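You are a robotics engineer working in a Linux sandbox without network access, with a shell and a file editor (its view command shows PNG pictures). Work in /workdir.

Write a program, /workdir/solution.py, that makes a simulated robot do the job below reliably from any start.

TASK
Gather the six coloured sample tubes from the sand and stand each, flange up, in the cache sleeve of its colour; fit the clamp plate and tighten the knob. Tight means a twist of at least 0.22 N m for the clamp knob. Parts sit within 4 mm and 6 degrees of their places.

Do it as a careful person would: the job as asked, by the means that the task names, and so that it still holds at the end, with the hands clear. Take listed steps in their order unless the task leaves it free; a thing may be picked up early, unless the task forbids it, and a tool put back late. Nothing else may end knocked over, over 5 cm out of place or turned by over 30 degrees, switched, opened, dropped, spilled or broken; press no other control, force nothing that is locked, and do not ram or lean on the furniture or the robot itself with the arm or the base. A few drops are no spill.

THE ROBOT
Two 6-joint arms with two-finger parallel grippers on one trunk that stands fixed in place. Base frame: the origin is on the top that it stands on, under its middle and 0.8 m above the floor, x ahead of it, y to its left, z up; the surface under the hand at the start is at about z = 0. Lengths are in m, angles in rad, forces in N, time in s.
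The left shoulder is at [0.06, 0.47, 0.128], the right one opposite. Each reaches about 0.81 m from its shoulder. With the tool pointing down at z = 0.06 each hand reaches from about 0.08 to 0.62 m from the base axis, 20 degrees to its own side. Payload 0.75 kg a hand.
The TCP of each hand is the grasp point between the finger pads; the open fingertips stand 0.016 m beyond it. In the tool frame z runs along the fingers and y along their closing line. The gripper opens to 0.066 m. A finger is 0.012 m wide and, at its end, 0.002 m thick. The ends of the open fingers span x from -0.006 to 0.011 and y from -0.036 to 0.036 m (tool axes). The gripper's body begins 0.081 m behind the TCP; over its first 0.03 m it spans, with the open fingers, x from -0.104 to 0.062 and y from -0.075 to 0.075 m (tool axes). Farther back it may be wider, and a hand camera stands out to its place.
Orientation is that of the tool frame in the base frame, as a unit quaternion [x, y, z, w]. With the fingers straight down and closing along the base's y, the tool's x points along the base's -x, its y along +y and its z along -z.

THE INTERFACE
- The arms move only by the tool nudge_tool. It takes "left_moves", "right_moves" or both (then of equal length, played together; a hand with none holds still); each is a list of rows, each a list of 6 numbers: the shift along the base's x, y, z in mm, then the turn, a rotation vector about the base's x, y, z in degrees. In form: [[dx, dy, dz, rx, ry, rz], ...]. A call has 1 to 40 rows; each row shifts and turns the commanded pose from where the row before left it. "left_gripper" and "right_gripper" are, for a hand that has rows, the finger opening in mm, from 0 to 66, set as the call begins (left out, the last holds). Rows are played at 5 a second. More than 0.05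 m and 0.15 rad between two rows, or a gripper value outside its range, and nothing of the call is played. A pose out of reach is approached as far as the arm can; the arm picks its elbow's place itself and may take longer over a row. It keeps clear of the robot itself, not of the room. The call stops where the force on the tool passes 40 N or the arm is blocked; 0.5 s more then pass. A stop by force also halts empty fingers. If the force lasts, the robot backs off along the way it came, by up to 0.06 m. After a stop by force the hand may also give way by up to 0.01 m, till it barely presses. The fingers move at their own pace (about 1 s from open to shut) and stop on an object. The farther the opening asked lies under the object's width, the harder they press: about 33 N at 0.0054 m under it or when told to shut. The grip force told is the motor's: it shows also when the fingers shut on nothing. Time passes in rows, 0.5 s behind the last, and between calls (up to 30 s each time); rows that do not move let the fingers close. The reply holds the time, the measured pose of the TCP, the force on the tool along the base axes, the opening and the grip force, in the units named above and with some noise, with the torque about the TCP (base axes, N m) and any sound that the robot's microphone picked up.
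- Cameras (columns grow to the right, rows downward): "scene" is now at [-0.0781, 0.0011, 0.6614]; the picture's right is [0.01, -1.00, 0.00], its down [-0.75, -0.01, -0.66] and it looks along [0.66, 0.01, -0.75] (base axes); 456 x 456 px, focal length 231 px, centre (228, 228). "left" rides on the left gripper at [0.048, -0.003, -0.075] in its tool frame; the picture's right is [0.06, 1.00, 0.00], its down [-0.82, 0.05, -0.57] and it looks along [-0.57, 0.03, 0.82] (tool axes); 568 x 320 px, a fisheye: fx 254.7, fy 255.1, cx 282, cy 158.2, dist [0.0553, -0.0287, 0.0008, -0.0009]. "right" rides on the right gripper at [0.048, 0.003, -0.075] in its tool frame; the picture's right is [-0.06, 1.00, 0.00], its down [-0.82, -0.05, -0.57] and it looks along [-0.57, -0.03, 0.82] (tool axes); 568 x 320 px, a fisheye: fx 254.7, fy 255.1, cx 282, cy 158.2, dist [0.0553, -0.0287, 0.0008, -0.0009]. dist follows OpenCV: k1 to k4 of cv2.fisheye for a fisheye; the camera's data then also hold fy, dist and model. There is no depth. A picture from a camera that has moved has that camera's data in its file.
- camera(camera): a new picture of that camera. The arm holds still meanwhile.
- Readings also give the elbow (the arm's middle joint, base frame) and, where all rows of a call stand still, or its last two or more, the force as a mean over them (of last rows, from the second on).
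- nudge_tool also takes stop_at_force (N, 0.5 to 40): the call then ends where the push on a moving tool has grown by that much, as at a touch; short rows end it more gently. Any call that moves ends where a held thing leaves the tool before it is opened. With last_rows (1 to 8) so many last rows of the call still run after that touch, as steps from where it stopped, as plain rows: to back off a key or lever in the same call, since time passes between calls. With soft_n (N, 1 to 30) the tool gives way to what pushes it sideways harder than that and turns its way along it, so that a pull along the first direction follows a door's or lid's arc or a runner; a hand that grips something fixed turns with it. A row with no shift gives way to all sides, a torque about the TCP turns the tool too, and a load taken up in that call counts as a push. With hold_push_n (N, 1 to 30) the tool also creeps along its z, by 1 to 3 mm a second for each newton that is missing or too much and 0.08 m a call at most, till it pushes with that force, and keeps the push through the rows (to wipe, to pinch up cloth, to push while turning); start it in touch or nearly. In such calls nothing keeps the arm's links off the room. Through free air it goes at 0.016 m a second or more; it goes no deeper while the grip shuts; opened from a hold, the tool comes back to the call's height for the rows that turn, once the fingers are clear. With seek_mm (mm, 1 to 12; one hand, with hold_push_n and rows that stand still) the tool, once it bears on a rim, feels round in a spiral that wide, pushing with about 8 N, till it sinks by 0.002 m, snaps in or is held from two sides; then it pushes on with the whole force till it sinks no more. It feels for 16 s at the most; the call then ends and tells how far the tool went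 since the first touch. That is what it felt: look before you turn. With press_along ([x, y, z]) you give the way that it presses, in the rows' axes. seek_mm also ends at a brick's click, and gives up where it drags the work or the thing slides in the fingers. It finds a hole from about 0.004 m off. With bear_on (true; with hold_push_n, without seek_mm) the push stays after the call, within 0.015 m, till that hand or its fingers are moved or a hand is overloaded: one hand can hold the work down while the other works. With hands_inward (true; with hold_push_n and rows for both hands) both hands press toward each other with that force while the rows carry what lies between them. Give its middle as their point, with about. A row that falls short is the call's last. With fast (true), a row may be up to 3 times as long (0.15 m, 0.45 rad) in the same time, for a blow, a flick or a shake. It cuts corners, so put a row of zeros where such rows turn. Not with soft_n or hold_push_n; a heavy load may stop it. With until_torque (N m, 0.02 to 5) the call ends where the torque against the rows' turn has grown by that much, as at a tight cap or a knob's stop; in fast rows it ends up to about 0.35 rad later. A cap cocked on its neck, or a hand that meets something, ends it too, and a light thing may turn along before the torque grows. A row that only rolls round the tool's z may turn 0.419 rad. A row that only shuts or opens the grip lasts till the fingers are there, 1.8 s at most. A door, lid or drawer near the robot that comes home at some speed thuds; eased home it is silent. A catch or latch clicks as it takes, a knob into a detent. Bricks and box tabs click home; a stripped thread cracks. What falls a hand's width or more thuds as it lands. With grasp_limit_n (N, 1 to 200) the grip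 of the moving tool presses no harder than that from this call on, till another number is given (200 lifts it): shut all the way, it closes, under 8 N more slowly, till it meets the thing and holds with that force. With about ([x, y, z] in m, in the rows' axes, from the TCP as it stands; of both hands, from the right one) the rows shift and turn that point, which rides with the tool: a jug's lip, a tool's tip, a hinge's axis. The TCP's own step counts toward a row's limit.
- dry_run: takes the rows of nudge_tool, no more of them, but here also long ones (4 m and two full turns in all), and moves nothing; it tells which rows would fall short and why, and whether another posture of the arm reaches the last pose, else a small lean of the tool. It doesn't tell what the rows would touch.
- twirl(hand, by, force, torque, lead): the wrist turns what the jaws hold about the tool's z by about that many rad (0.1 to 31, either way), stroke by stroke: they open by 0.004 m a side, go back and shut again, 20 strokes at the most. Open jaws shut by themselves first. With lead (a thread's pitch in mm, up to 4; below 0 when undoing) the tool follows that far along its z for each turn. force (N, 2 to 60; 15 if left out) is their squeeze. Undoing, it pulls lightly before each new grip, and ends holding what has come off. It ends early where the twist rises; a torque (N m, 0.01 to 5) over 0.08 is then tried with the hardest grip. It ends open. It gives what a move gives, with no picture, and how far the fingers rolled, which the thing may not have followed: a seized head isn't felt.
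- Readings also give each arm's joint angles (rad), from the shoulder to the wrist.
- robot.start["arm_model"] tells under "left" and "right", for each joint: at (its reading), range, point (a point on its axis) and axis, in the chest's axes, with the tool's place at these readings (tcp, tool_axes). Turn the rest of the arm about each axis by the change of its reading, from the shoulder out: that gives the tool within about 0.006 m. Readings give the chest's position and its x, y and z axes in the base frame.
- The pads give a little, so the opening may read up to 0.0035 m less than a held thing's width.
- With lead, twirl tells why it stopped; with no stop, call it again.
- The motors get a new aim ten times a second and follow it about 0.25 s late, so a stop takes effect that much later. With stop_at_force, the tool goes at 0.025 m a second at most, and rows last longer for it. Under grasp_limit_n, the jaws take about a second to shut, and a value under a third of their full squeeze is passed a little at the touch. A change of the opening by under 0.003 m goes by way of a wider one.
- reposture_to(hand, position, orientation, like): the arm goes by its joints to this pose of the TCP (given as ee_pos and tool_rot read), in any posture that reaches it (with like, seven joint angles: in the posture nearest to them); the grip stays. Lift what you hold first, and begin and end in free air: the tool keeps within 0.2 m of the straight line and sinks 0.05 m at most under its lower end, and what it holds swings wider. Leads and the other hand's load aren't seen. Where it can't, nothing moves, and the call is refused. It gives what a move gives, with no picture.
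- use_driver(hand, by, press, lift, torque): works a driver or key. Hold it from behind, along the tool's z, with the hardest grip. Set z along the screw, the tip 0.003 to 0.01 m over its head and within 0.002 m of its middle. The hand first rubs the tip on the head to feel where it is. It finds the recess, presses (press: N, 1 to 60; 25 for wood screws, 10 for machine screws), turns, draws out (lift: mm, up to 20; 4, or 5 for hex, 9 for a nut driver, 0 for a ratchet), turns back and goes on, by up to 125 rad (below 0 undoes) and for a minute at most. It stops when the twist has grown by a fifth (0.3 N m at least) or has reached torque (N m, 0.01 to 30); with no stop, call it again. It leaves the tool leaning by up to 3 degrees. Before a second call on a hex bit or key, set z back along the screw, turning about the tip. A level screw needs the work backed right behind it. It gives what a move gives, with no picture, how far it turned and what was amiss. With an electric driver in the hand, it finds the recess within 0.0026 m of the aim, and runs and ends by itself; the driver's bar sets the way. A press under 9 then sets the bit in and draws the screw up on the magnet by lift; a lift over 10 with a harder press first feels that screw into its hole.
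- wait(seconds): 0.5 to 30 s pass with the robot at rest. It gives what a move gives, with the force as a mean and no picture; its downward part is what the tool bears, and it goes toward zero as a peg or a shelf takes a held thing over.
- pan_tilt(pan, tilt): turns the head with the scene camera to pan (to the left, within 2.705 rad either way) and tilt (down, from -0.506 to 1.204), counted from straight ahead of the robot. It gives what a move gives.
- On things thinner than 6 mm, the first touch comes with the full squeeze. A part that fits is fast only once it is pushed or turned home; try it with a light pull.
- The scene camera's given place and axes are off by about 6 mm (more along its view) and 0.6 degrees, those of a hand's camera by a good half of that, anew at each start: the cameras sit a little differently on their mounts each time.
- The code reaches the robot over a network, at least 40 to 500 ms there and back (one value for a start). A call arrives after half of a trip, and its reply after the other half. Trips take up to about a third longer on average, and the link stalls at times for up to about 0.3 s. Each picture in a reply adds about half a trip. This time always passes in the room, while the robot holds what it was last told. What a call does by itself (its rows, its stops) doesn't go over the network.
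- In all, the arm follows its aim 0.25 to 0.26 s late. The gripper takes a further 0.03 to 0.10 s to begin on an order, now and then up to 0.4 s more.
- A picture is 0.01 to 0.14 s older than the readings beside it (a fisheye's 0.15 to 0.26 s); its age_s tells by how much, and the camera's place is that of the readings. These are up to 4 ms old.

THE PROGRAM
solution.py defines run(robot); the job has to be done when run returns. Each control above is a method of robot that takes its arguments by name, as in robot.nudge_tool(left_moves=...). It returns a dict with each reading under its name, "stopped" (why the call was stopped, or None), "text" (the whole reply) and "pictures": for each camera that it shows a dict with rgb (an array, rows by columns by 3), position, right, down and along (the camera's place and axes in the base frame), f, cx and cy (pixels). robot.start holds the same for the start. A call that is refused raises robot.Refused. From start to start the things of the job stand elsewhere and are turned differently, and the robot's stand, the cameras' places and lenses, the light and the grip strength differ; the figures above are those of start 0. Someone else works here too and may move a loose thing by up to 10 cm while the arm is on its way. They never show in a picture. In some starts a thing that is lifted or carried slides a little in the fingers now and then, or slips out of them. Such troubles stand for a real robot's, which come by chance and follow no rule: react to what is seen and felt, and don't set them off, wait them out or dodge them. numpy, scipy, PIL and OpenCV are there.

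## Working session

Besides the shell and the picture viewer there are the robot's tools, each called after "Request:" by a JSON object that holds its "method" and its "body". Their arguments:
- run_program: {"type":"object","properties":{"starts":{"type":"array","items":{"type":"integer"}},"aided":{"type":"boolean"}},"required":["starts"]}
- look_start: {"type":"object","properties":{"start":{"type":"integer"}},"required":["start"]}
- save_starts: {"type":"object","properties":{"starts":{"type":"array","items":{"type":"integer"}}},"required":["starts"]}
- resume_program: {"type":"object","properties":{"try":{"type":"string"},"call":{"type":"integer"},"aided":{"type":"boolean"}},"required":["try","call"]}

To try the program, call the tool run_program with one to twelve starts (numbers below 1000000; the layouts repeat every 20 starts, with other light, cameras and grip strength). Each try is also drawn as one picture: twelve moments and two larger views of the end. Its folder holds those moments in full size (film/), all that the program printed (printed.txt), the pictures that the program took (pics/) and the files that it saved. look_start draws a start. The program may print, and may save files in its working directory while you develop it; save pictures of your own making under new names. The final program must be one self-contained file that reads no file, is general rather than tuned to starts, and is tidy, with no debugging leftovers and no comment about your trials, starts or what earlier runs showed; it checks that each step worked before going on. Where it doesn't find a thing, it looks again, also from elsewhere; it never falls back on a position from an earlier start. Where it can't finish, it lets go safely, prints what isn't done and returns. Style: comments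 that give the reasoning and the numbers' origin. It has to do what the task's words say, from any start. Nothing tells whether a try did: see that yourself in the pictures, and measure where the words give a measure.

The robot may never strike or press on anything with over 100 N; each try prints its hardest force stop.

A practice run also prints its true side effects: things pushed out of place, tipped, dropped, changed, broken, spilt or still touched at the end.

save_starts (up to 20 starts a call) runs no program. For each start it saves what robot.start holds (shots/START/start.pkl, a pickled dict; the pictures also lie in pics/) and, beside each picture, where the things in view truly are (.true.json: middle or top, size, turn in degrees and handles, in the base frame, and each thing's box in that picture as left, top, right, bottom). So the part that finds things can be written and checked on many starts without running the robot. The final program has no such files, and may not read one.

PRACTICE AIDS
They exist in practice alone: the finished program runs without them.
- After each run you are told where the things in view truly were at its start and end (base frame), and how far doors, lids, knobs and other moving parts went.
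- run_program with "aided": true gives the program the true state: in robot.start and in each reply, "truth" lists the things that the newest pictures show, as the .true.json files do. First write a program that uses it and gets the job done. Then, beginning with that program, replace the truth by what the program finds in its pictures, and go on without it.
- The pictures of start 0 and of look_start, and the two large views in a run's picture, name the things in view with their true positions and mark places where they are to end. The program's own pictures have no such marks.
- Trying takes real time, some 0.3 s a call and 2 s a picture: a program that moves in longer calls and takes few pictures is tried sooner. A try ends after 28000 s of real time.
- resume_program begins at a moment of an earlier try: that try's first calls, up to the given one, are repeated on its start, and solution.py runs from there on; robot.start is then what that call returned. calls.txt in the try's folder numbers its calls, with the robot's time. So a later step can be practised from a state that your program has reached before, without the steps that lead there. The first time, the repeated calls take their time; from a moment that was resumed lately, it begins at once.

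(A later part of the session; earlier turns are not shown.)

```bash
cd /workdir; cat src/d_arm.py src/e_cell.py
```

```text
# ---------------------------------------------------------------- moving an arm

OPEN = 66 * MM
# Half the width of each joint's dead band: the aim has to lead by this much before friction lets go.
PLAY = np.array([4, 9, 5.5, 4, 3, 5]) * 1e-3
# About how far hand and load move for each radian of a joint.
LEVER = np.array([0.55, 0.55, 0.45, 0.25, 0.3, 0.15])
# Points of the tool frame by which an error of the hand's pose is judged.
SPAN = 0.04 * np.array([[1, 0, 0], [-0.5, 0.87, 0], [-0.5, -0.87, 0]])


class Link:
    """The robot's calls, keeping the newest readings."""

    def __init__(self, robot):
        self.robot, self.reply = robot, robot.start

    def call(self, name, **arguments):
        try:
            reply = getattr(self.robot, name)(**arguments)
        except self.robot.Refused as refusal:
            raise Trouble(f"{name} was refused: {refusal}") from None
        if "left_joint angles" in reply:
            self.reply = reply
        return reply


def rows_between(A, B):
    """Rows of nudge_tool from one pose to the next, split to keep under its 0.05 m and 0.15 rad."""
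    move, rot = B[:3, 3] - A[:3, 3], rotvec(B[:3, :3] @ A[:3, :3].T)
    n = 1 + int(max(np.linalg.norm(move) / 0.048, np.linalg.norm(rot) / 0.145))
    return [(np.r_[move / MM, rot / DEG] / n).tolist()] * n


def line(hand, A, B):
    """Joint angles along the straight line between two tool poses, or None if it leaves the arm's range."""
    n = 2 + int(max(np.linalg.norm(B[:3, 3] - A[:3, 3]) / 0.015, np.linalg.norm(rotvec(B[:3, :3] @ A[:3, :3].T)) / 0.06))
    path = [solve(hand, between(A, B, part), 0.07) for part in np.linspace(0, 1, n)]
    return None if any(q is None for q in path) else path


class Arm:
    """One arm. Its angles and poses are true ones: the readings plus the calibrated zero errors."""

    def __init__(self, link, hand):
        self.link, self.hand = link, hand
        self.zero = np.zeros(6)
        picture = link.reply["pictures"][hand]
        self.lens = Lens(picture)
        self.mount = self.told_mount = inverse(self.tool) @ told_pose(picture)
        self.aim = None  # the pose that the robot is commanded to, while that is known
        self.sag = np.zeros(6)  # where the joints rest, less their aims, with friction left out
        self.load = self.grip = None  # name of what it holds, and that thing's pose in the tool frame

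    def reading(self, name):
        return np.asarray(self.link.reply[f"{self.hand}_{name}"], float)

    @property
    def q(self):
        return np.delete(self.reading("joint angles"), 2) + self.zero  # the third reading belongs to no joint

    @property
    def tool(self):
        return tool_at(self.hand, self.q)

    @property
    def width(self):
        return float(self.reading("grip_width"))

    def sync(self):
        """In free air: learn the commanded pose again, which a stop or a search leaves unknown."""
        if self.aim is None:
            q = self.q - self.zero - self.sag
            T = tool_at(self.hand, q)
            self.link.call("reposture_to", hand=self.hand, position=T[:3, 3].tolist(), like=np.insert(q, 2, 0).tolist(),
                           orientation=Rotation.from_matrix(T[:3, :3]).as_quat().tolist())
            self.aim = T

    def nudge(self, rows, opening=None):
        """Play rows; returns why they were stopped, or None."""
        options = {} if opening is None else {self.hand + "_gripper": float(opening / MM)}
        for first in range(0, len(rows), 40):
            reply = self.link.call("nudge_tool", **{self.hand + "_moves": rows[first:first + 40]}, **options)
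            if reply["stopped"]:
                self.aim = None
                return reply["stopped"]
        return None

    def jaws(self, opening):
        self.nudge([[0] * 6], opening)

    def follow(self, path, pace=1.0, free=True, press=0.0, opening=None):
        """Go through the joint angles of path, at 0.17 m/s times pace; returns why it was stopped, or None.

        Each joint's aim leads by its dead band. It ends in the band's middle, where the joint does not creep.
        Where the hand moved freely, the error that is left corrects the sag for the next move.
        The aim lies lower by press, which the soft joints turn into about 0.6 N for each mm.
        """
        if any(q is None for q in path):
            raise Trouble(f"the {self.hand} arm does not reach there")
        corners = [self.q, *path]
        dense = np.vstack([np.linspace(a, b, 1 + int(np.abs(b - a).max() / 0.03), endpoint=False)
                           for a, b in zip(corners, corners[1:])] + [path[-1]])
        poses = [tool_at(self.hand, q) for q in dense]
        steps = [max(np.linalg.norm(B[:3, 3] - A[:3, 3]) / 0.034, np.linalg.norm(rotvec(B[:3, :3] @ A[:3, :3].T)) / 0.12,
                     np.abs(b - a).max() / 0.2) for A, B, a, b in zip(poses, poses[1:], dense, dense[1:])]
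        length = np.r_[0, np.cumsum(steps)] / pace
        # The speed builds up and dies down over three rows, since the joints overshoot a sudden stop.
        n = int(length[-1] + min(3.99, 2 + 4 * length[-1]))
        time = np.r_[0, np.cumsum(np.minimum(np.minimum(np.arange(n) + 0.5, n - 0.5 - np.arange(n)), 3))]
        goals = np.array([np.interp(time / time[-1] * length[-1], length, joint) for joint in dense.T]).T
        rate = np.diff(goals, axis=0) / np.diff(time)[:, None] * time[-1]
        way = np.clip(rate / 0.0015, -1, 1)
        aims = goals[1:] + way * PLAY
        aims = [shift(z=-press) @ tool_at(self.hand, q - self.zero - self.sag)
                for q in (*aims, aims[-1], aims[-1], goals[-1])]
        known = self.aim is not None
        start = self.aim if known else tool_at(self.hand, self.q - self.zero)  # a stop sets the aim to the reading
        self.aim = aims[-1] if known else None
        stopped = self.nudge([row for A, B in zip([start] + aims, aims) for row in rows_between(A, B)], opening)
        if free and known and not stopped:
            error = np.clip(-self.correction(poses[-1], SPAN), -0.02, 0.02)
            self.sag = np.clip(self.sag + 0.7 * np.abs(way[-1]) * error, -0.06, 0.06)
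        return stopped

    def glide(self, T, pace=0.5, **options):
        """Go straight to a tool pose."""
        return self.follow(line(self.hand, self.tool, T) or [None], pace, **options)

    def miss(self, T, points=SPAN):
        """How far the worst of these points of the tool frame is from where the pose T has it."""
        return np.linalg.norm(apply(self.tool, points) - apply(T, points), axis=1).max()

    def correction(self, T, points):
        """Small joint steps that bring the points to their places; steps that hardly move them are left out."""
        now = apply(self.tool, points).ravel()
        J = np.array([apply(tool_at(self.hand, self.q + d), points).ravel() - now for d in 1e-6 * np.eye(6)]).T / 1e-6
        return np.linalg.solve(J.T @ J + 0.03 ** 2 * np.eye(6), J.T @ (apply(T, points).ravel() - now))

    def settle(self, T, within, points=SPAN, tries=5):
        """In free air: correct until these points of the tool frame are within so much of their places."""
        for _ in range(tries):
            if self.miss(T, points) < within or self.follow([self.q + self.correction(T, points)], 0.5):
                break
        return self.miss(T, points)


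# ---------------------------------------------------------------- what stands where, and the ways round it

MARGIN = 22 * MM  # kept clear on the way: friction and cut corners take the hand up to 10 mm off its path


class Cell:
    """The two arms with what is known of the things round them."""

    def __init__(self, robot):
        self.link = Link(robot)
        self.arms = [Arm(self.link, hand) for hand in SIDE]
        self.cache = None
        self.things = {}  # poses of the things that no hand holds
        self.lost = {}  # where the things that are lost were last
        self.done = set()  # the things that are in their places
        self.random = np.random.default_rng(0)

    def other(self, arm):
        return self.arms[1 - self.arms.index(arm)]

    def move_cache(self, T):
        """Take T as the cache's pose; what rests on it goes along."""
        change, self.cache = T @ inverse(self.cache), T
        for name, thing in self.things.items():
            if lowest(name, thing) > FLOOR - 5 * MM:
                self.things[name] = change @ thing

    def bodies(self, without=None):
        """Shapes and poses of all that is known, the cache first."""
        held = {arm.load: arm.tool @ arm.grip for arm in self.arms if arm.load}
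        return [(CACHE, self.cache)] + [(SHAPES[n], T) for n, T in {**self.things, **held}.items() if n != without]

    def obstacles(self, without=()):
        """Balls of the cache and of the things that no hand holds."""
        if self.cache is None:
            return np.zeros((0, 4))
        balls = [moved(self.cache, CACHE_BALLS)] + [moved(T, BALLS[n]) for n, T in self.things.items() if n not in without]
        # What was lost near the cache may lie on it or lean against it.
        if any(np.linalg.norm(T[:2, 3] - self.cache[:2, 3]) < 0.15 for T in self.lost.values()):
            balls.append(moved(self.cache, beads(0.06 * UP, 0.16 * UP, 0.13)))
        return np.vstack(balls)

    @staticmethod
    def balls_of(arm, q=None):
        q = arm.q if q is None else q
        load = [moved(tool_at(arm.hand, q) @ arm.grip, BALLS[arm.load])] if arm.load else []
        return np.vstack([arm_balls(arm.hand, q, arm.width)] + load)

    @staticmethod
    def room(hand, q, opening, balls, load=None, sand=1.0):
        """Least gap between an arm, with the balls of its load, and the obstacles, the bounds and the sand.

        The height over the sand counts sand times.
        """
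        T, elbow, wrist = forward(hand, q)
        near = balls[np.linalg.norm(balls[:, :3] - apply(T, -0.09 * UP), axis=1) - balls[:, 3] < 0.22]
        gaps, points = [gap(beads(wrist, elbow, 0.04), balls)], []
        for hull, place in gripper(T, opening):
            gaps.append((hull.distance(apply(inverse(place), near[:, :3])) - near[:, 3]).min(initial=0.08))
            points.append(np.c_[apply(place, hull.corners), np.zeros(len(hull.corners))])
        if load is not None:
            points.append(moved(T, load))
            gaps.append(gap(points[-1], balls))
        x, y, z, r = np.vstack(points).T
        # The head's mast stands behind the hands, and gear up to 0.25 m high beyond the shoulders.
        bounds = np.minimum(np.hypot(x, y) - 0.09, np.maximum(0.5 - np.abs(y), z - 0.25))
        return min(*gaps, sand * (z - r).min(), (bounds - r).min())

    def route(self, arm, goal, balls, opening):
        """Corners of a clear way in joint space (two random trees grown toward each other), or None."""
        load = moved(arm.grip, BALLS[arm.load]) if arm.load else None
        ends = np.array([arm.q, goal])
        # Twice the margin over the sand passes over pebbles and over a tube that is not known of.
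        room_at = functools.partial(self.room, arm.hand, opening=opening, balls=balls, load=load, sand=0.5)
        spare = np.array([room_at(q) for q in ends])

        def length(a, b):
            return np.linalg.norm((b - a) * LEVER, axis=-1)

        def reach(a, b):
            """The last clear point from a toward b. Close to tight ends, less than the margin has to do."""
            part, last = 0.0, a
            while True:
                q = a + min(part, 1) * (b - a)
                need = min(MARGIN, (spare - 3 * MM + 0.12 * length(ends, q)).min())
                room = room_at(q)
                if room < need:
                    return last
                if part >= 1:
                    return b
                part, last = part + max(8 * MM, 0.7 * (room - need)) / (length(a, b) + 1e-9), q

        def grow(tree, target):
            near = min(tree, key=lambda branch: length(branch[-1], target))
            tree.append(near + [reach(near[-1], target)])
            return tree[-1][-1]

        trees, target = ([[ends[0]]], [[goal]]), goal
        for round_ in range(300):
            one, two = trees[::1 if round_ % 2 == 0 else -1]
            tip = grow(one, target)
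            if grow(two, tip) is tip:
                break
            scatter = self.random.normal(size=6) * (0.03 + 0.002 * round_) / LEVER
            target = np.clip(ends[0] + self.random.random() * (goal - ends[0]) + scatter, LOW, HIGH)
        else:
            return None
        path = trees[0][-1] + trees[1][-1][-2::-1]
        for _ in range(30):  # cut corners between random points of the way
            if len(path) > 2:
                i, j = sorted(self.random.choice(len(path) - 1, 2, replace=False))
                a, b = (path[k] + self.random.choice([0, 1, self.random.random()]) * (path[k + 1] - path[k]) for k in (i, j))
                if reach(a, b) is b:
                    path = path[:i + 1] + [a, b] + path[j + 1:]
                    path = path[:1] + [q for p, q in zip(path, path[1:]) if length(p, q) > 1e-6]
        return path[1:] or [goal]

    def travel(self, arm, goal, opening=None, later=()):
        """Take an arm through free air to the angles goal. The other arm makes way, also for the angles later."""
        if goal is None:
            raise Trouble(f"the {arm.hand} arm does not reach there")
        other, width = self.other(arm), max(arm.width, opening or 0)
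        arm.sync()
        if not other.load and any(gap(self.balls_of(arm, q), self.balls_of(other)) < 0.03 for q in (goal, *later)):
            self.park(other)
        for last in (False, True):
            # The robot keeps its arms apart by a margin of its own, which must not cut a move short.
            path = self.route(arm, goal, np.vstack([self.obstacles(), self.balls_of(other) + (0, 0, 0, 0.01)]), width)
            if path is not None:
                break
            if last or other.load:
                raise Trouble(f"no clear way for the {arm.hand} arm")
            self.park(other)
        stopped = arm.follow(path, 0.8 if arm.load else 1.0, opening=opening)
        if stopped or np.abs((arm.q - goal) * LEVER).max() > 0.03:
            arm.aim = None
            raise Trouble(f"the {arm.hand} arm did not get there: {stopped}")

    def park(self, arm):
        """Rest the hand high on its own side, out of the other's way and of the head camera's view."""
        side = SIDE[arm.hand]
        goal = solve(arm.hand, aimed(-side * 40 * DEG, 90 * DEG, (0.25, side * 0.33, 0.3)))
        if np.abs(arm.q - goal).max() > 0.1:
            arm.sync()
            path = self.route(arm, goal, np.vstack([self.obstacles(), self.balls_of(self.other(arm))]), arm.width)
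            if path is None or arm.follow(path):
                raise Trouble(f"the {arm.hand} arm cannot get clear")
```

```bash
cd /workdir; cat src/f_sight.py src/g_hands.py
```

```text
# ---------------------------------------------------------------- looking

# Shares of an outline that find their edge. A shape in the wrong place or the wrong way round gets under half,
# so GOOD tells a thing apart and SURE ends the search. FAIR does for a thing that is known to be about there
# and may lie in the hand's shadow.
FAIR, GOOD, SURE = 0.35, 0.52, 0.6
# Standard deviations of the calibration's unknowns, after the task's figures: the joints' zero errors
# (the roll has most of the 2 to 6 degrees), the camera's mount (3 mm, 0.35 degrees), the cache's pose.
ARM_SPREAD = np.r_[np.array([1, 1, 1, 1.5, 1.5, 6]) * DEG, [3 * MM] * 3, [0.35 * DEG] * 3]
CACHE_SPREAD = np.array([0.03, 0.03, 0.5 * MM, 0.1 * DEG, 0.1 * DEG, 0.1])
# The same for fitting a pose: of the cache on its feet, of a thing at rest on a known level, and in any attitude.
STANDING = [0.01, 0.01, 1e-5, 1e-5, 1e-5, 0.1]
RESTING = [0.01, 0.01, 1 * MM, 0.01, 0.01, 0.08]
LEANING = [0.01, 0.01, 0.01, 0.15, 0.15, 0.15]
CACHE_MARKS = np.array([at + z * UP for at in SLEEVES.values() for z in (0.04, 0.14, 0.14)] + [0.22 * UP])


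class Sight(Cell):
    def __init__(self, robot):
        super().__init__(robot)
        self.head = told_pose(self.link.reply["pictures"]["scene"])
        self.sightings = []  # per picture of the cache: arm, its readings, the camera in the cache's frame, weight
        self.eyes = collections.defaultdict(list)  # the places from which each thing has been looked for

    def pieces(self, arm, q, opening):
        """What may stand in the view of an arm's camera: its own fingers and the other gripper."""
        other = self.other(arm)
        return gripper(tool_at(arm.hand, q), opening)[:2] + gripper(other.tool, other.width)

    def picture(self, arm):
        data = self.link.call("camera", camera=arm.hand)["pictures"][arm.hand]
        return Picture(data, arm.tool @ arm.mount, self.pieces(arm, arm.q, arm.width))

    def overview(self):
        """The head camera's picture, with the empty hands out of the way."""
        for arm in self.arms:
            if not arm.load:
                self.park(arm)
        data = self.link.call("camera", camera="scene")["pictures"]["scene"]
        return Picture(data, self.head, [p for arm in self.arms for p in gripper(arm.tool, arm.width)])

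    def vantages(self, arm, points, balls, clear, ranges, pitches, rolls=(0,), bodies=()):
        """Postures that aim the camera at the points: (share of them seen, angles, camera pose)."""
        middle, found = points.mean(0), []
        bearing = math.atan2(*(middle - shoulder(arm.hand))[1::-1])
        # The fingers leave free the picture's middle and, more widely, the part beyond their tips.
        for far, pitch, swing, roll, rise in itertools.product(ranges, pitches, range(-60, 61, 15), rolls, (0, 20)):
            T = aimed(bearing + swing * DEG, pitch * DEG) @ spin(roll * DEG)
            camera = T @ arm.mount
            T[:3, 3] = middle - apply(camera, far * np.array([0, -math.sin(rise * DEG), math.cos(rise * DEG)]))
            q = solve(arm.hand, T, -0.05)
            if q is not None and self.room(arm.hand, q, OPEN, balls, sand=0.5) > clear:
                view = View(arm.lens, T @ arm.mount, self.pieces(arm, q, OPEN))
                found.append((view.sees(points, bodies).mean(), q, view.camera))
        return found

    def calibrate(self):
        """Find the cache, and the arms' errors from six different looks at it with each hand."""
        picture = self.overview()
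        guess = spot_cache(picture)
        if guess is None:
            raise Trouble("the cache is not in view")
        self.cache = fit_thing(picture, CACHE, guess, STANDING, reaches=(4, 3, 2)).bodies[0][1]
        for arm in self.arms:
            # Until they are found, keep high over all that may lie about, and 45 mm off the cache.
            options = [q for seen, q, _ in self.vantages(arm, apply(self.cache, CACHE_MARKS), self.obstacles(), 0.045,
                                                         (0.22, 0.3), (35, 55, 75, 95), (-50, 0, 50))
                       if seen > 0.85 and self.room(arm.hand, q, OPEN, np.zeros((0, 4))) > 0.079
                       and tool_at(arm.hand, q)[2, 3] > 0.15]
            taken = []
            while len(taken) < 6:
                if not options:
                    raise Trouble(f"the {arm.hand} camera does not find the cache")
                novelty = [min(np.linalg.norm(q - p) for p in taken or [arm.q]) for q in options]
                q = options.pop(np.argmax(novelty) if taken else np.argmin(novelty))
                self.travel(arm, q, OPEN)
                if self.sight_cache(arm, self.picture(arm), first=not taken):
                    taken.append(q)
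            self.park(arm)
        self.head = fit_camera(picture, self.head, [(CACHE, self.cache)], (6 * MM, 0.6 * DEG), (6, 4, 3, 2)).camera

    def sight_cache(self, arm, picture, first=False):
        """Add a picture of the cache to the calibration; returns whether the cache was found in it."""
        bodies, camera, fits = self.bodies(), picture.camera, []
        for roll in (0, -7, 7) if first else (0,):
            picture.look_from(camera @ inverse(arm.mount) @ spin(roll * DEG) @ arm.mount)
            swing_onto(picture, bodies[:1])
            fits.append(fit_camera(picture, picture.camera, bodies, (0.015, 4 * DEG)))
        fit = max(fits, key=lambda f: f.share[0])
        fit = fit_camera(picture, fit.camera, bodies, (0.015, 4 * DEG), (4, 3))
        if fit.share[0] < GOOD or fit.found[0] < 100:
            return False
        # Constant errors describe an arm to about 0.5 mm and 0.1 degrees only.
        weight = np.linalg.cholesky(np.linalg.inv(fit.covariance + np.diag(np.repeat([0.5 * MM, 0.1 * DEG], 3) ** 2))).T
        self.sightings.append((arm, arm.q - arm.zero, inverse(self.cache) @ fit.camera, weight))
        level = shift(*self.cache[:2, 3]) @ spin(math.atan2(self.cache[1, 0], self.cache[0, 0]))
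        spread = np.r_[ARM_SPREAD, ARM_SPREAD, CACHE_SPREAD]

        def errors(x):
            own = dict(zip(self.arms, (x * spread)[:24].reshape(2, 12)))
            cache, rows = level @ small((x * spread)[24:]), [x]
            for a, angles, seen, w in self.sightings:
                off = inverse(cache @ seen) @ tool_at(a.hand, angles + own[a][:6]) @ a.told_mount @ small(own[a][6:])
                rows.append(w @ np.r_[off[:3, 3], rotvec(off[:3, :3])])
            return np.concatenate(rows)

        x = least_squares(errors, np.zeros(30), loss="soft_l1", f_scale=2.5).x * spread
        for a, own in zip(self.arms, x[:24].reshape(2, 12)):
            a.zero, a.mount = own[:6], a.told_mount @ small(own[6:])
        self.cache = level @ small(x[24:])
        return True

    def look_at(self, name, points, ranges, dip):
        """A picture of a thing's points from the free hand that sees them best, looking down by about dip, or None."""
        options = []
        for arm in self.arms:
            other = self.other(arm)
            balls = np.vstack([self.obstacles()] + ([self.balls_of(other) + (0, 0, 0, 0.01)] if other.load else []))
            for seen, q, camera in () if arm.load else self.vantages(arm, points, balls, 0.035, ranges, (50, 70, 90, 110),
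                                                                     (-60, 0, 60), self.bodies(name)[name == "cache":]):
                way = points.mean(0) - camera[:3, 3]
                # A look from where an earlier one was taken adds little.
                stale = sum(math.exp(-np.linalg.norm(camera[:3, 3] - eye) / 0.08) for eye in self.eyes[name])
                options.append((2 * seen - 2 * np.linalg.norm(way) - 0.5 * abs(unit(way)[2] + math.sin(dip)) - 0.5 * stale
                                - 0.15 * np.linalg.norm((q - arm.q) * LEVER), arm, q, camera))
        if not options:
            return None
        _, arm, q, camera = max(options, key=lambda o: o[0])
        self.eyes[name].append(camera[:3, 3])
        self.travel(arm, q, OPEN)
        return self.picture(arm)

    def follow_cache(self):
        """See whether the cache has been pushed, by the head camera and then from close by; returns how far."""
        def refit(picture, guesses, good_to, reaches):
            fit = max((fit_thing(picture, CACHE, T, STANDING, self.bodies()[1:], reaches) for T in guesses if T is not None),
                      key=lambda f: f.share[0])
            if fit.share[0] > GOOD and fit.found[0] > 40 and away(fit.bodies[0][1]) > good_to:
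                self.move_cache(fit.bodies[0][1])

        def away(T):
            return np.linalg.norm(apply(T, CACHE_MARKS) - apply(self.cache, CACHE_MARKS), axis=1).max()

        before, picture = self.cache, self.overview()
        refit(picture, [self.cache, spot_cache(picture)], 10 * MM, (4, 3, 2))
        picture = self.look_at("cache", apply(self.cache, CACHE_MARKS), (0.22, 0.3), 30 * DEG)
        if picture:
            refit(picture, [self.cache], 3 * MM, (10, 6, 3, 3))
        return away(before)

    def guesses(self, picture, name, count):
        """Rough poses at which a picture may show a thing at rest: on the sand, or a round one also on the cache."""
        others, guesses = self.bodies(name), []
        if name in COLOURS:
            return spot_tube(Plan(picture, 18 * MM, others), name, count)
        paint, radius, top = ("gold", 0.075, 4 * MM) if name == "plate" else ("dark", 0.02, 15 * MM)
        for level, within in ((0, 1), (FLOOR, 0.2), (PLACES["plate"][2] + 4 * MM, 0.09)):
            spots = [at[:2] for at in spot_disc(Plan(picture, level + top, others), paint, radius, 9)
                     if np.linalg.norm(at[:2] - self.cache[:2, 3]) < within]
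            guesses += [shift(z=level) @ resting(name, *at)[0] for at in spots[:count]]
        return guesses

    def find(self, picture, name, hint):
        """The best fit of a thing in a picture, tried first at the pose hint: its share and the pose."""
        others, shape = self.bodies(name), SHAPES[name]

        def fitted(guess, spread):
            if picture.sees(landmarks(name, guess), others).mean() < 0.3:
                return 0, guess
            fit = fit_thing(picture, shape, guess, spread, others, (8, 5, 3, 3))
            T = fit.bodies[0][1]
            # The plate's peg looks much like the knob.
            at_peg = name == "knob" and np.linalg.norm(apply(T, shape.middle) - apply(self.cache, PEG)) < 0.025
            if fit.found[0] < 30 or lowest(name, T) < -5 * MM or at_peg:
                return 0, guess
            return fit.share[0] - 0.05 * (spread is LEANING), T  # more freedom fits a little better anyway

        def best(guesses, spread):
            return max((fitted(guess, spread) for guess in guesses), key=lambda f: f[0], default=(0, hint))

        def attitudes(T):
            """The knob looks alike whichever way it lies, so each way is tried."""
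            ways = resting(name, *apply(T, shape.middle)[:2]) if name == "knob" else []
            return [T] + [shift(z=lowest(name, T)) @ way for way in ways]

        fits = [best(attitudes(hint) + [self.cache @ shift(*PLACES[name] + THREAD * UP * (name == "knob"))], RESTING)]
        if fits[0][0] < SURE:
            fits.append(best([way for T in self.guesses(picture, name, 2) for way in attitudes(T)], RESTING))
        if max(f[0] for f in fits) < SURE and name != "knob":
            fits.append(best(Cover(picture, shape, others).hunt(self.random, 5), LEANING))
        return max(fits + [fitted(T, LEANING) for _, T in fits], key=lambda f: f[0])

    def hints(self, name, overview):
        """Places to look for a thing at: where it was last or is stowed, where the head camera suggests, all over."""
        if name in self.lost:
            yield self.lost[name]
        elif name in STOWED:
            yield self.cache @ STOWED[name]
        hints = self.guesses(overview or self.overview(), name, 3)[::2 if name in COLOURS else 1]
        yield from [T for T in hints if abs(T[1, 3]) < 0.48][:4]
        yield self.cache @ shift(*PLACES[name])
        yield from (resting(name, x, y)[0] for y in (0.15, -0.15, 0.3, -0.3, 0) for x in (0.25, 0.42, 0.58))

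    def locate(self, name, overview=None):
        """Find a thing in a close picture that is aimed at it."""
        for hint in self.hints(name, overview):
            for _ in range(3):
                middle = apply(hint, SHAPES[name].middle)
                # The small knob is looked at from close by. It, and what is high on the cache, show best from aside.
                picture = self.look_at(name, landmarks(name, hint), (0.16, 0.23, 0.32) if name == "knob" else (0.24, 0.3, 0.38),
                                       (40 if name == "knob" or middle[2] > 0.1 else 90) * DEG)
                share, hint = self.find(picture, name, hint) if picture else (0, hint)
                if share > GOOD and np.linalg.norm(apply(hint, SHAPES[name].middle) - middle) < 0.03:
                    return self.found(name, hint)
                if share < (FAIR + GOOD) / 2:
                    break
        raise Trouble(f"the {name} was not found")

    def found(self, name, T):
        """Note a thing's pose. Beside its place it would be 25 mm away from it, so within 8 mm it is in it."""
        self.lost.pop(name, None)
        self.things[name] = T
        place = self.cache @ shift(*PLACES[name])
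        place = place @ shift(z=np.clip(T[2, 3] - place[2, 3], 0, THREAD * (name == "knob")))
        if apart(name, T, place) < 8 * MM:
            self.things[name] = place
            self.done.add(name)

    def lose(self, name, T):
        """Forget a thing's pose; it is to be looked for near T."""
        self.things.pop(name, None)
        self.done.discard(name)
        self.lost[name] = T


# ---------------------------------------------------------------- taking, watching and letting go

BACK, LIFT = 60 * MM, 60 * MM  # the straight stretches before and after a grasp
WIDTHS = {**{c: 27 * MM for c in COLOURS}, "plate": 32 * MM, "knob": 40 * MM}  # across the part that is gripped


def in_jaws(grip):
    """The pose of a round thing in the tool frame, its x axis toward the fingertips."""
    return frame(grip[:3, 2], UP, grip[:3, 3])


def way_out(name, T):
    """How a thing at T is lifted: straight up, but a tube that stands among the sleeves is drawn out of them."""
    steep = name in COLOURS and abs(T[2, 2]) > 0.7
    return shift(*(MOUTH * np.sign(T[2, 2]) * T[:3, 2] if steep else LIFT * UP))


class Hands(Sight):
    def merit(self, arm, poses, opening, balls):
        """1 and a little more for tool poses with 12 mm of room and 0.15 rad of range to spare, 0 for none."""
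        angles = [solve(arm.hand, T) for T in poses]
        if any(q is None for q in angles):
            return 0.0
        # The sand's level is well known, so half of that room is enough over it.
        room = min(self.room(arm.hand, q, opening, balls, sand=2) for q in angles) / (12 * MM)
        spare = min(leeway(q) for q in angles) / 0.15
        return max(0.0, min(room, spare, 1) * (1 + 0.05 * min(room, 1.5) + 0.05 * min(spare, 3)))

    def grasp_merit(self, arm, name, T, hold, balls):
        """Merit of a grasp on a thing at T, best with the jaws closing level, and the opening to go there with."""
        tool = T @ hold
        poses, level = [tool, tool @ shift(z=-BACK), way_out(name, T) @ tool], 1 - 0.3 * abs(tool[2, 1])
        return max((share * level * self.merit(arm, poses, WIDTHS[name] + more, balls), WIDTHS[name] + more)
                   for more, share in ((18 * MM, 1), (12 * MM, 0.8)))

    def around(self, name):
        """Obstacles to a grasp. The fingertips pass close over what the thing rests on, so that counts as lower."""
        balls = self.obstacles([name])
        balls[balls[:, 2] + balls[:, 3] < lowest(name, self.things[name]) + 4 * MM, 2] -= 8 * MM
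        return balls

    def holds(self, arm, name):
        # The pads give by up to 3.5 mm, and a tube is 20 mm thick away from its collars.
        return -0.011 < arm.width - WIDTHS[name] < 0.004

    def aim_at(self, arm, name, hold):
        """Look again at a thing, which may have been moved: tool pose and opening for the grasp."""
        before = self.things[name]
        share, T = self.find(self.picture(arm), name, before)
        if share < FAIR or apart(name, T, before) > 15 * MM:
            if share > SURE:
                self.found(name, T)
            else:
                self.lose(name, T if share > FAIR else before)
            raise Trouble(f"the {name} is not where it was")
        self.things[name] = T = frame(T[:3, 2], before[:3, 0], T[:3, 3])
        merit, opening = self.grasp_merit(arm, name, T, hold, self.around(name))
        if not merit:
            raise Trouble(f"no room to grasp the {name}")
        return T @ hold, opening

    def take(self, arm, name, hold):
        """Pick a thing up with the tool at the pose hold in its frame."""
        start = solve(arm.hand, self.things[name] @ hold @ shift(z=-BACK), 0.1)
        self.travel(arm, start, OPEN)
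        try:
            for back in (0.035, 0):
                T, opening = self.aim_at(arm, name, hold)
                T = T @ shift(z=-back)
                if arm.glide(T, 0.3, opening=opening) or arm.settle(T, 2 * MM, tries=2) > 6 * MM:
                    self.lose(name, self.things[name])
                    raise Trouble(f"the hand was held up on its way to the {name}")
            arm.jaws(0)
            if not self.holds(arm, name):
                arm.jaws(opening)
                self.lose(name, self.things[name])
                raise Trouble(f"the jaws missed the {name}")
        except Trouble:
            arm.glide(tool_at(arm.hand, start), free=False)
            raise
        # Closing, the jaws bring the thing's axis into their middle plane.
        thing = self.things.pop(name)
        grip = inverse(arm.tool) @ thing
        grip[1, 2:] = 0
        arm.load, arm.grip = name, in_jaws(grip)
        arm.glide(way_out(name, thing) @ T, 0.35)
        self.watch(arm, arm)

    def check_load(self, arm):
        if not self.holds(arm, arm.load):
            raise Trouble(f"the {arm.load} slipped out of the fingers")

    def station(self, arm, points, postures):
        """Bring the other hand's camera to watch points, clear of the postures that arm is going to take."""
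        watcher, options = self.other(arm), []
        balls = np.vstack([self.obstacles()] + [self.balls_of(arm, q) + (0, 0, 0, 0.015) for q in (arm.q, *postures)])
        for seen, q, camera in self.vantages(watcher, points, balls, 0.025, (0.19, 0.24, 0.3), (25, 40, 55, 70)):
            way = points.mean(0) - camera[:3, 3]
            # A thing can slide only across the jaws' closing line, which shows best when looking along that line.
            score = 3 * seen + 0.7 * abs(unit(way) @ arm.tool[:3, 1]) - 3 * np.linalg.norm(way)
            options.append((score - 0.2 * np.linalg.norm((q - watcher.q) * LEVER), q, camera))
        if not options:
            raise Trouble("no place to watch from")
        options = sorted(options, key=lambda o: -o[0])[:25]
        bodies = self.bodies(arm.load)
        best = max(options, key=lambda o: o[0] + 2 * View(watcher.lens, o[2], []).sees(points, bodies, 0.025).mean())
        self.travel(watcher, best[1], OPEN)

    def watch(self, arm, watcher):
        """Measure with watcher's camera how arm's load sits in the jaws; the other hand sees it against the cache."""
        self.check_load(arm)
        picture = self.picture(watcher)
        camera, tool, shape, others = picture.camera, arm.tool, SHAPES[arm.load], self.bodies(arm.load)
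        # The calibrated arms are good to 1.5 mm and 0.3 degrees; in the jaws' plane the load is freer.
        count, doubt = (1, 0.01) if watcher is arm else (2, 1)
        spread = np.r_[[doubt * 1.5 * MM] * 3, [doubt * 0.3 * DEG] * 3, np.array([8, 1.5, 8]) * MM, np.array([0.7, 6, 0.7]) * DEG]

        def fitted(grip):
            return Fit(picture, lambda x: (camera @ small(x[:6]), [(shape, tool @ small(x[6:]) @ grip), *others]), spread, count)

        # It may have slid along its axis or swung about the pads, too far for the fit to find from the old grip.
        grips = np.array([pose(turn((0, swing * DEG, 0))) @ arm.grip @ shift(z=slide * MM)
                          for swing in sorted(range(-75, 76, 5), key=abs) for slide in (0, -7, 7, -15, 15, -25, 25)])
        slid = grips[Cover(picture, shape, others)(tool @ grips).argmax()]
        fit = max(fitted(arm.grip), fitted(slid), key=lambda f: f.found[0])
        if min(fit.share[1:], default=1) < FAIR:
            raise Trouble("the cache is not where it was")
        seen = fit.share[0] > FAIR and fit.found[0] > 30
        if seen:
            arm.grip = in_jaws(inverse(tool) @ fit.bodies[0][1])
        return seen

    def release(self, arm, T):
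        """Let go of the load, which then rests at T, and draw the hand off by the roomiest way."""
        name, arm.load = arm.load, None
        self.things[name] = T
        tool, balls = arm.tool, self.obstacles()
        back, options = -tool[:3, 2], [(-1, OPEN, [None])]
        openings = {min(arm.width + more, OPEN) for more in (0.02, 0.028, OPEN)}
        for opening, way in itertools.product(sorted(openings, reverse=True), (back, back * (1, 1, 0), UP)):
            path = line(arm.hand, tool, shift(*BACK * unit(way)) @ tool) if np.linalg.norm(way) > 0.3 else None
            if path:
                rooms = [min(self.room(arm.hand, q, opening, balls, sand=2), 0.02) for q in path]
                options.append((min(rooms) + 0.5 * np.mean(rooms) + 0.5 * rooms[-1], opening, path))
        _, opening, path = max(options, key=lambda o: o[0])
        arm.jaws(opening)
        arm.follow(path, 0.4)

    def lay(self, arm, spot):
        """Lay the load down at spot; a look has to find it there."""
        name = arm.load
        self.travel(arm, solve(arm.hand, shift(z=LIFT) @ spot @ inverse(arm.grip), 0.1))
        self.watch(arm, arm)
        T = spot @ inverse(arm.grip)
        arm.glide(shift(z=0.02) @ T)
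        arm.settle(shift(z=0.02) @ T, 2 * MM, tries=2)
        self.check_load(arm)
        arm.glide(shift(z=-1 * MM) @ T, 0.15, free=False)
        self.release(arm, spot)
        share, T = self.find(self.picture(arm), name, spot)
        if share > FAIR and apart(name, T, spot) < 15 * MM:
            self.things[name] = T
        else:
            self.lose(name, spot)
```

```bash
cd /workdir; cat src/h_plan.py src/i_tubes.py
```

```text
# ---------------------------------------------------------------- which hand, which hold, which order

def tube_hold(tilt, side, at=148 * MM):
    """Tool pose in a lying tube's frame, leaning toward the flange by tilt, with the camera on either side.

    At 148 mm from the tip the pads span both collars. The fingertips stay 9 mm over the sand, where they
    pass over the crumbs, which are up to 8 mm high.
    """
    T = frame(heading(0, tilt), side * heading(0, tilt + 90 * DEG), at * UP) @ shift(x=-2.5 * MM)
    tips = apply(lying(0, 0, 0) @ T, [(-6 * MM, 0, 16 * MM), (11 * MM, 0, 16 * MM)])
    return T @ shift(z=(tips[:, 2].min() - 9 * MM) / math.cos(tilt))


def round_hold(pitch, side=1):
    """Tool pose in the frame of plate or knob, along its x axis and dipping by pitch; side 1 has the camera below.

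    The pads' middle is on the axis, at the height that keeps the fingertips 6 mm over the underside or,
    when they come from below, 3.5 mm under the knob's top.
    """
    height = np.interp(pitch, (-45 * DEG, 35 * DEG), (9.5 * MM, 17.5 * MM))
    return frame(heading(0, pitch), side * heading(0, pitch + 90 * DEG), height * UP) @ shift(-2.5 * MM, 0, -9 * MM)


def sides(T):
    """A thing's pose, turned about its axis so that x points each way that the hand may come: from above if it lies."""
    if abs(T[2, 2]) < 0.1 and T[2, 3] < FLOOR:
        return [frame(T[:3, 2], -UP, T[:3, 3])]
    return [T @ spin(yaw) for yaw in YAWS]


# Holds with their worth. The more the tool leans, the less of the pads is on a tube. The arms cannot point
# straight down over the post, so plate and knob are held from the side, where a dip of 40 degrees reaches best.
TUBE_HOLDS = [(worth, tube_hold(tilt * DEG, side))
              for worth, tilt in ((1, 0), (1, 12), (0.9, 24), (0.75, 36)) for side in (1, -1)]
ROUND_HOLDS = [(1 - abs(pitch - 40) / 100, round_hold(pitch * DEG)) for pitch in range(35, 61, 5)]
HOLDS = {**{c: TUBE_HOLDS for c in COLOURS}, "plate": ROUND_HOLDS, "knob": ROUND_HOLDS}
# More holds, which serve only to shift a thing or to turn it over.
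SHIFTING = {**{c: [(0.7, tube_hold(0, side, 90 * MM)) for side in (1, -1)] for c in COLOURS},
            **{name: [(0.8, round_hold(pitch * DEG, side)) for pitch in pitches for side in (1, -1)]
               for name, pitches in (("plate", (60, 80)), ("knob", (-60, -45, 0, 60, 80)))}}
RELAY = 0.45  # laying a thing down to grasp it anew is worth as much as a cramped grasp
# The height at which each thing is brought over its place, 25 mm clear of the sleeve or the stud.
HOVER = {name: (MOUTH if name in COLOURS else STUD_TOP) + 25 * MM for name in SHAPES}


class Planner(Hands):
    def __init__(self, robot):
        super().__init__(robot)
        self.ways = {}
        self.beds = []  # the tubes' first poses
        self.tried = collections.Counter()  # grasps per thing, arm and hold
        self.turns = collections.Counter()  # attempts per thing and number of things done

    def seat(self, name, z=None, yaw=0.0):
        """A thing's pose in its place, or at the height z in line with it."""
        return self.cache @ shift(*PLACES[name][:2], PLACES[name][2] if z is None else z) @ spin(yaw)

    def way_down(self, name, yaw, hold):
        """Tool poses at a thing's place, halfway up and hovering."""
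        return [self.seat(name, z, yaw) @ hold for z in np.linspace(PLACES[name][2], HOVER[name], 3)]

    def place_merit(self, arm, name, yaw, hold, balls):
        # Nothing stands beside the post's top, and the holds keep the fingers over what is under it.
        return self.merit(arm, self.way_down(name, yaw, hold), WIDTHS[name] + 19 * MM, balls if name in COLOURS else balls[:0])

    def list_ways(self):
        """All ways to put each thing in its place, with their merit at the bare cache and beside each standing tube."""
        bare = moved(self.cache, CACHE_BALLS)
        heads = {c: moved(self.seat(c), TUBE_BALLS[TUBE_BALLS[:, 2] > MOUTH - FLOOR - 0.02]) for c in COLOURS}
        for name in SHAPES:
            self.ways[name] = []
            for arm, (k, (worth, hold)), yaw in itertools.product(self.arms, enumerate(HOLDS[name]), YAWS):
                merit = worth * self.place_merit(arm, name, yaw, hold, bare)
                if merit:
                    beside = {c: self.place_merit(arm, name, yaw, hold, heads[c]) for c in COLOURS if name in COLOURS}
                    self.ways[name].append((arm, k, merit, beside))

    def open_ways(self, name, done):
        """Merit of the best way to a thing's place for each arm and hold, with the tubes done standing."""
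        best = collections.defaultdict(float)
        for arm, k, merit, beside in self.ways[name]:
            best[arm, k] = max(best[arm, k], min([merit] + [beside[c] for c in done if c in beside]))
        return {key: merit for key, merit in best.items() if merit}

    def best_side(self, arm, name, T, hold, balls):
        """Merit of a hold on a thing at T from the best side, and the thing's pose turned to that side."""
        return max(((self.grasp_merit(arm, name, side, hold, balls)[0], side) for side in sides(T)), key=lambda o: o[0])

    def best_grasp(self, name, T, ways, balls):
        """Merit, arm, hold and side of the best grasp on a thing at T that also takes it to its place."""
        options = []
        for (arm, k), way in ways.items():
            merit, side = self.best_side(arm, name, T, HOLDS[name][k][1], balls)
            options.append((min(merit, way) + 0.01 * merit * way, arm, k, side))
        # A hold that has been tried yields to one that is nearly as good.
        return max(options, key=lambda o: o[0] * 0.85 ** self.tried[name, o[1], o[2]], default=(0, None, None, None))

    def next_tube(self):
        """The first tube of the best order: a standing tube may bar a sleeve, and a lying one a grasp."""
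        loose = frozenset(COLOURS) - self.done
        fixed = self.obstacles(loose)

        @functools.cache
        def grasp(colour, arm, k, other, lies):
            balls = fixed if other == colour else moved(self.things[other] if lies else self.seat(other), TUBE_BALLS)
            return self.best_side(arm, colour, self.things[colour], TUBE_HOLDS[k][1], balls)[0]

        @functools.cache
        def order(left):
            # Laying a tube down anew is easier the fewer others lie about.
            options, relay = [], RELAY * (1 - 0.05 * len(left))
            for colour in sorted(left):
                merit = max((min(way, max(relay * way, min(grasp(colour, *key, c, c in left) for c in loose)))
                             for key, way in self.open_ways(colour, set(COLOURS) - left).items()), default=0)
                # A tube that keeps giving trouble lets another one go first.
                merit *= max(0.05, 0.5 ** max(self.turns[colour, len(COLOURS) - len(left)] - 1, 0))
                options.append((math.log(merit + 1e-3) + order(left - {colour})[0], colour))
            return max(options, default=(0, None))

        return order(loose)[1]

    def spots(self, name):
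        """Lists of poses to lay a thing down in: where the tubes lay, as there are no crumbs there, else between."""
        beds = [(*apply(T, TUBE_LENGTH / 2 * UP)[:2], math.atan2(T[1, 2], T[0, 2])) for T in self.beds]
        if name in COLOURS:
            yield [lying(x, y, yaw + flip) for x, y, yaw in beds for flip in (0, math.pi)]
        else:
            yield [T for x, y, _ in beds for T in resting(name, x, y)]
        # The sand is known to reach as far as the tubes lay.
        edges = ConvexHull(np.vstack([moved(T, TUBE_BALLS)[:, :2] for T in self.beds])).equations
        grid = itertools.product(np.arange(0.1, 0.6, 0.05), np.arange(-0.4, 0.4, 0.05))
        yield [T for at in grid for T in resting(name, *at)
               if (landmarks(name, T)[:, :2] @ edges[:, :2].T + edges[:, 2]).max() < 0]

    def lay_spot(self, name, holds):
        """Where to lay a thing so that it can be taken to its place from there: the spot and the entry of holds.

        holds lists the (merit, arm, tool pose in the thing's frame, ...) with which it may be laid down.
        """
        balls, ways, options = self.obstacles([name]), self.open_ways(name, self.done), [(0,)]
        ways = {key: way for key, way in ways.items() if way > 0.8 * max(ways.values())}
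        for spots in self.spots(name):
            for spot in spots:
                free = gap(moved(spot, BALLS[name]), balls)
                onward = self.best_grasp(name, spot, ways, balls)[0] if free > 0.02 else 0
                for entry in holds if onward > 0.2 else ():
                    merit, side = self.best_side(entry[1], name, spot, entry[2], balls)
                    options.append((min(merit, onward, entry[0]) * (1 + 3 * min(free, 0.06)), side, entry))
            best = max(options, key=lambda o: o[0])
            if best[0] > RELAY * max(entry[0] for entry in holds):
                break
        if not best[0]:
            raise Trouble(f"no place to lay the {name} down")
        return best[1:]

    def fetch(self, name):
        """Pick a thing up so that it can be put in its place, and return that arm.

        Where no grasp allows that, it is laid down where one does, and None is returned.
        """
        balls, T, ways = self.around(name), self.things[name], self.open_ways(name, self.done)
        merit, arm, k, side = self.best_grasp(name, T, ways, balls)
        self.turns[name, len(self.done)] += 1
        if merit < RELAY * max(ways.values(), default=1):
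            holds = [(worth * grasp, a, hold, at) for a in self.arms for worth, hold in HOLDS[name] + SHIFTING[name]
                     for grasp, at in [self.best_side(a, name, T, hold, balls)] if grasp]
            holds = [entry for entry in holds if entry[0] > 1.2 * merit]
            if holds:
                spot, (_, arm, hold, self.things[name]) = self.lay_spot(name, holds)
                self.take(arm, name, hold)
                self.lay(arm, spot)
                return None
        if not merit:
            self.lose(name, T)
            raise Trouble(f"no hand can take the {name}")
        self.tried[name, arm, k] += 1
        self.things[name] = side
        self.take(arm, name, HOLDS[name][k][1])
        return arm


# ---------------------------------------------------------------- the tubes

class Tubes(Planner):
    def best_yaw(self, arm):
        """From which side the load is best put in its place as it sits in the jaws now, turning the hand little."""
        balls, hold = self.obstacles(), inverse(arm.grip)
        options = [(self.place_merit(arm, arm.load, yaw, hold, balls), yaw) for yaw in np.arange(-180, 180, 5) * DEG]
        merit, yaw = max(options, key=lambda o: o[0] + 0.01 * (self.seat(arm.load, None, o[1]) @ hold)[:3, 1] @ arm.tool[:3, 1])
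        if merit < 0.15:
            raise Trouble(f"the {arm.load} sits too badly in the jaws")
        return yaw

    def stand(self, arm):
        """Bring the tube in the jaws over its sleeve, and lower it into that under the other hand's camera."""
        colour, watcher = arm.load, self.other(arm)
        points = apply(self.seat(colour, MOUTH), np.outer(np.linspace(-0.03, 0.17, 9), UP))
        for _ in range(4):
            yaw = self.best_yaw(arm)
            postures = [solve(arm.hand, T) for T in self.way_down(colour, yaw, inverse(arm.grip))]
            self.travel(arm, postures[-1], later=postures)
            self.station(arm, points, postures)
            if (self.watch(arm, watcher) and self.place_merit(arm, colour, yaw, inverse(arm.grip), self.obstacles()) > 0.15
                    and self.enter(arm, yaw)):
                break
        else:
            raise Trouble(f"the {colour} tube does not go into its sleeve")
        arm.glide(self.seat(colour, FLOOR - 1 * MM, yaw) @ inverse(arm.grip), 0.3, free=False)
        self.leave(arm, self.seat(colour), watcher)

    def enter(self, arm, yaw):
        """Lower the tip 25 mm into the sleeve, whose bore leaves 1.5 mm all round; returns whether it is seen there."""
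        above, inside = (self.seat(arm.load, MOUTH + z, yaw) @ inverse(arm.grip) for z in (8 * MM, -25 * MM))
        arm.glide(above, 0.3)
        arm.settle(above, 1.5 * MM, apply(arm.grip, [(0, 0, 0), (0.02, 0, 0.08), (0, 0.02, 0.08)]))
        self.check_load(arm)
        arm.glide(inside, 0.15, free=False)
        self.watch(arm, self.other(arm))
        aside, height = self.in_line(arm)
        if height < MOUTH - 12 * MM and aside < 8 * MM:
            return True
        self.lift_clear(arm)
        return False

    def in_line(self, arm):
        """How far the load's lower end is beside the axis of its place, and how high."""
        x, y, z = (inverse(self.seat(arm.load, 0)) @ arm.tool @ arm.grip)[:3, 3]
        return math.hypot(x, y), z

    def lift_clear(self, arm):
        """Draw the load up, if it may be in its sleeve or on the post."""
        aside, height = self.in_line(arm)
        if aside < 0.04 and height < HOVER[arm.load] - 5 * MM:
            arm.glide(shift(z=HOVER[arm.load] - height) @ arm.tool, 0.3, free=False)

    def leave(self, arm, T, watcher):
        """Let go of the load at T. It is done once watcher's camera sees it there, within the task's 4 mm."""
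        name = arm.load
        self.release(arm, T)
        picture = self.picture(watcher)
        camera, others = picture.camera, self.bodies(name)
        fit = Fit(picture, lambda x: (camera @ small(x[:6]), [(SHAPES[name], T @ small(x[6:])), *others]),
                  np.r_[[1.5 * MM] * 3, [0.3 * DEG] * 3, 1 * MM, 1 * MM, 8 * MM, DEG, DEG, 1e-5], 2)
        if fit.share[0] < FAIR or fit.found[0] < 20 or abs(fit.x[8]) > 4 * MM:
            self.lose(name, T)
            raise Trouble(f"the {name} is not seen in its place")
        self.done.add(name)
```

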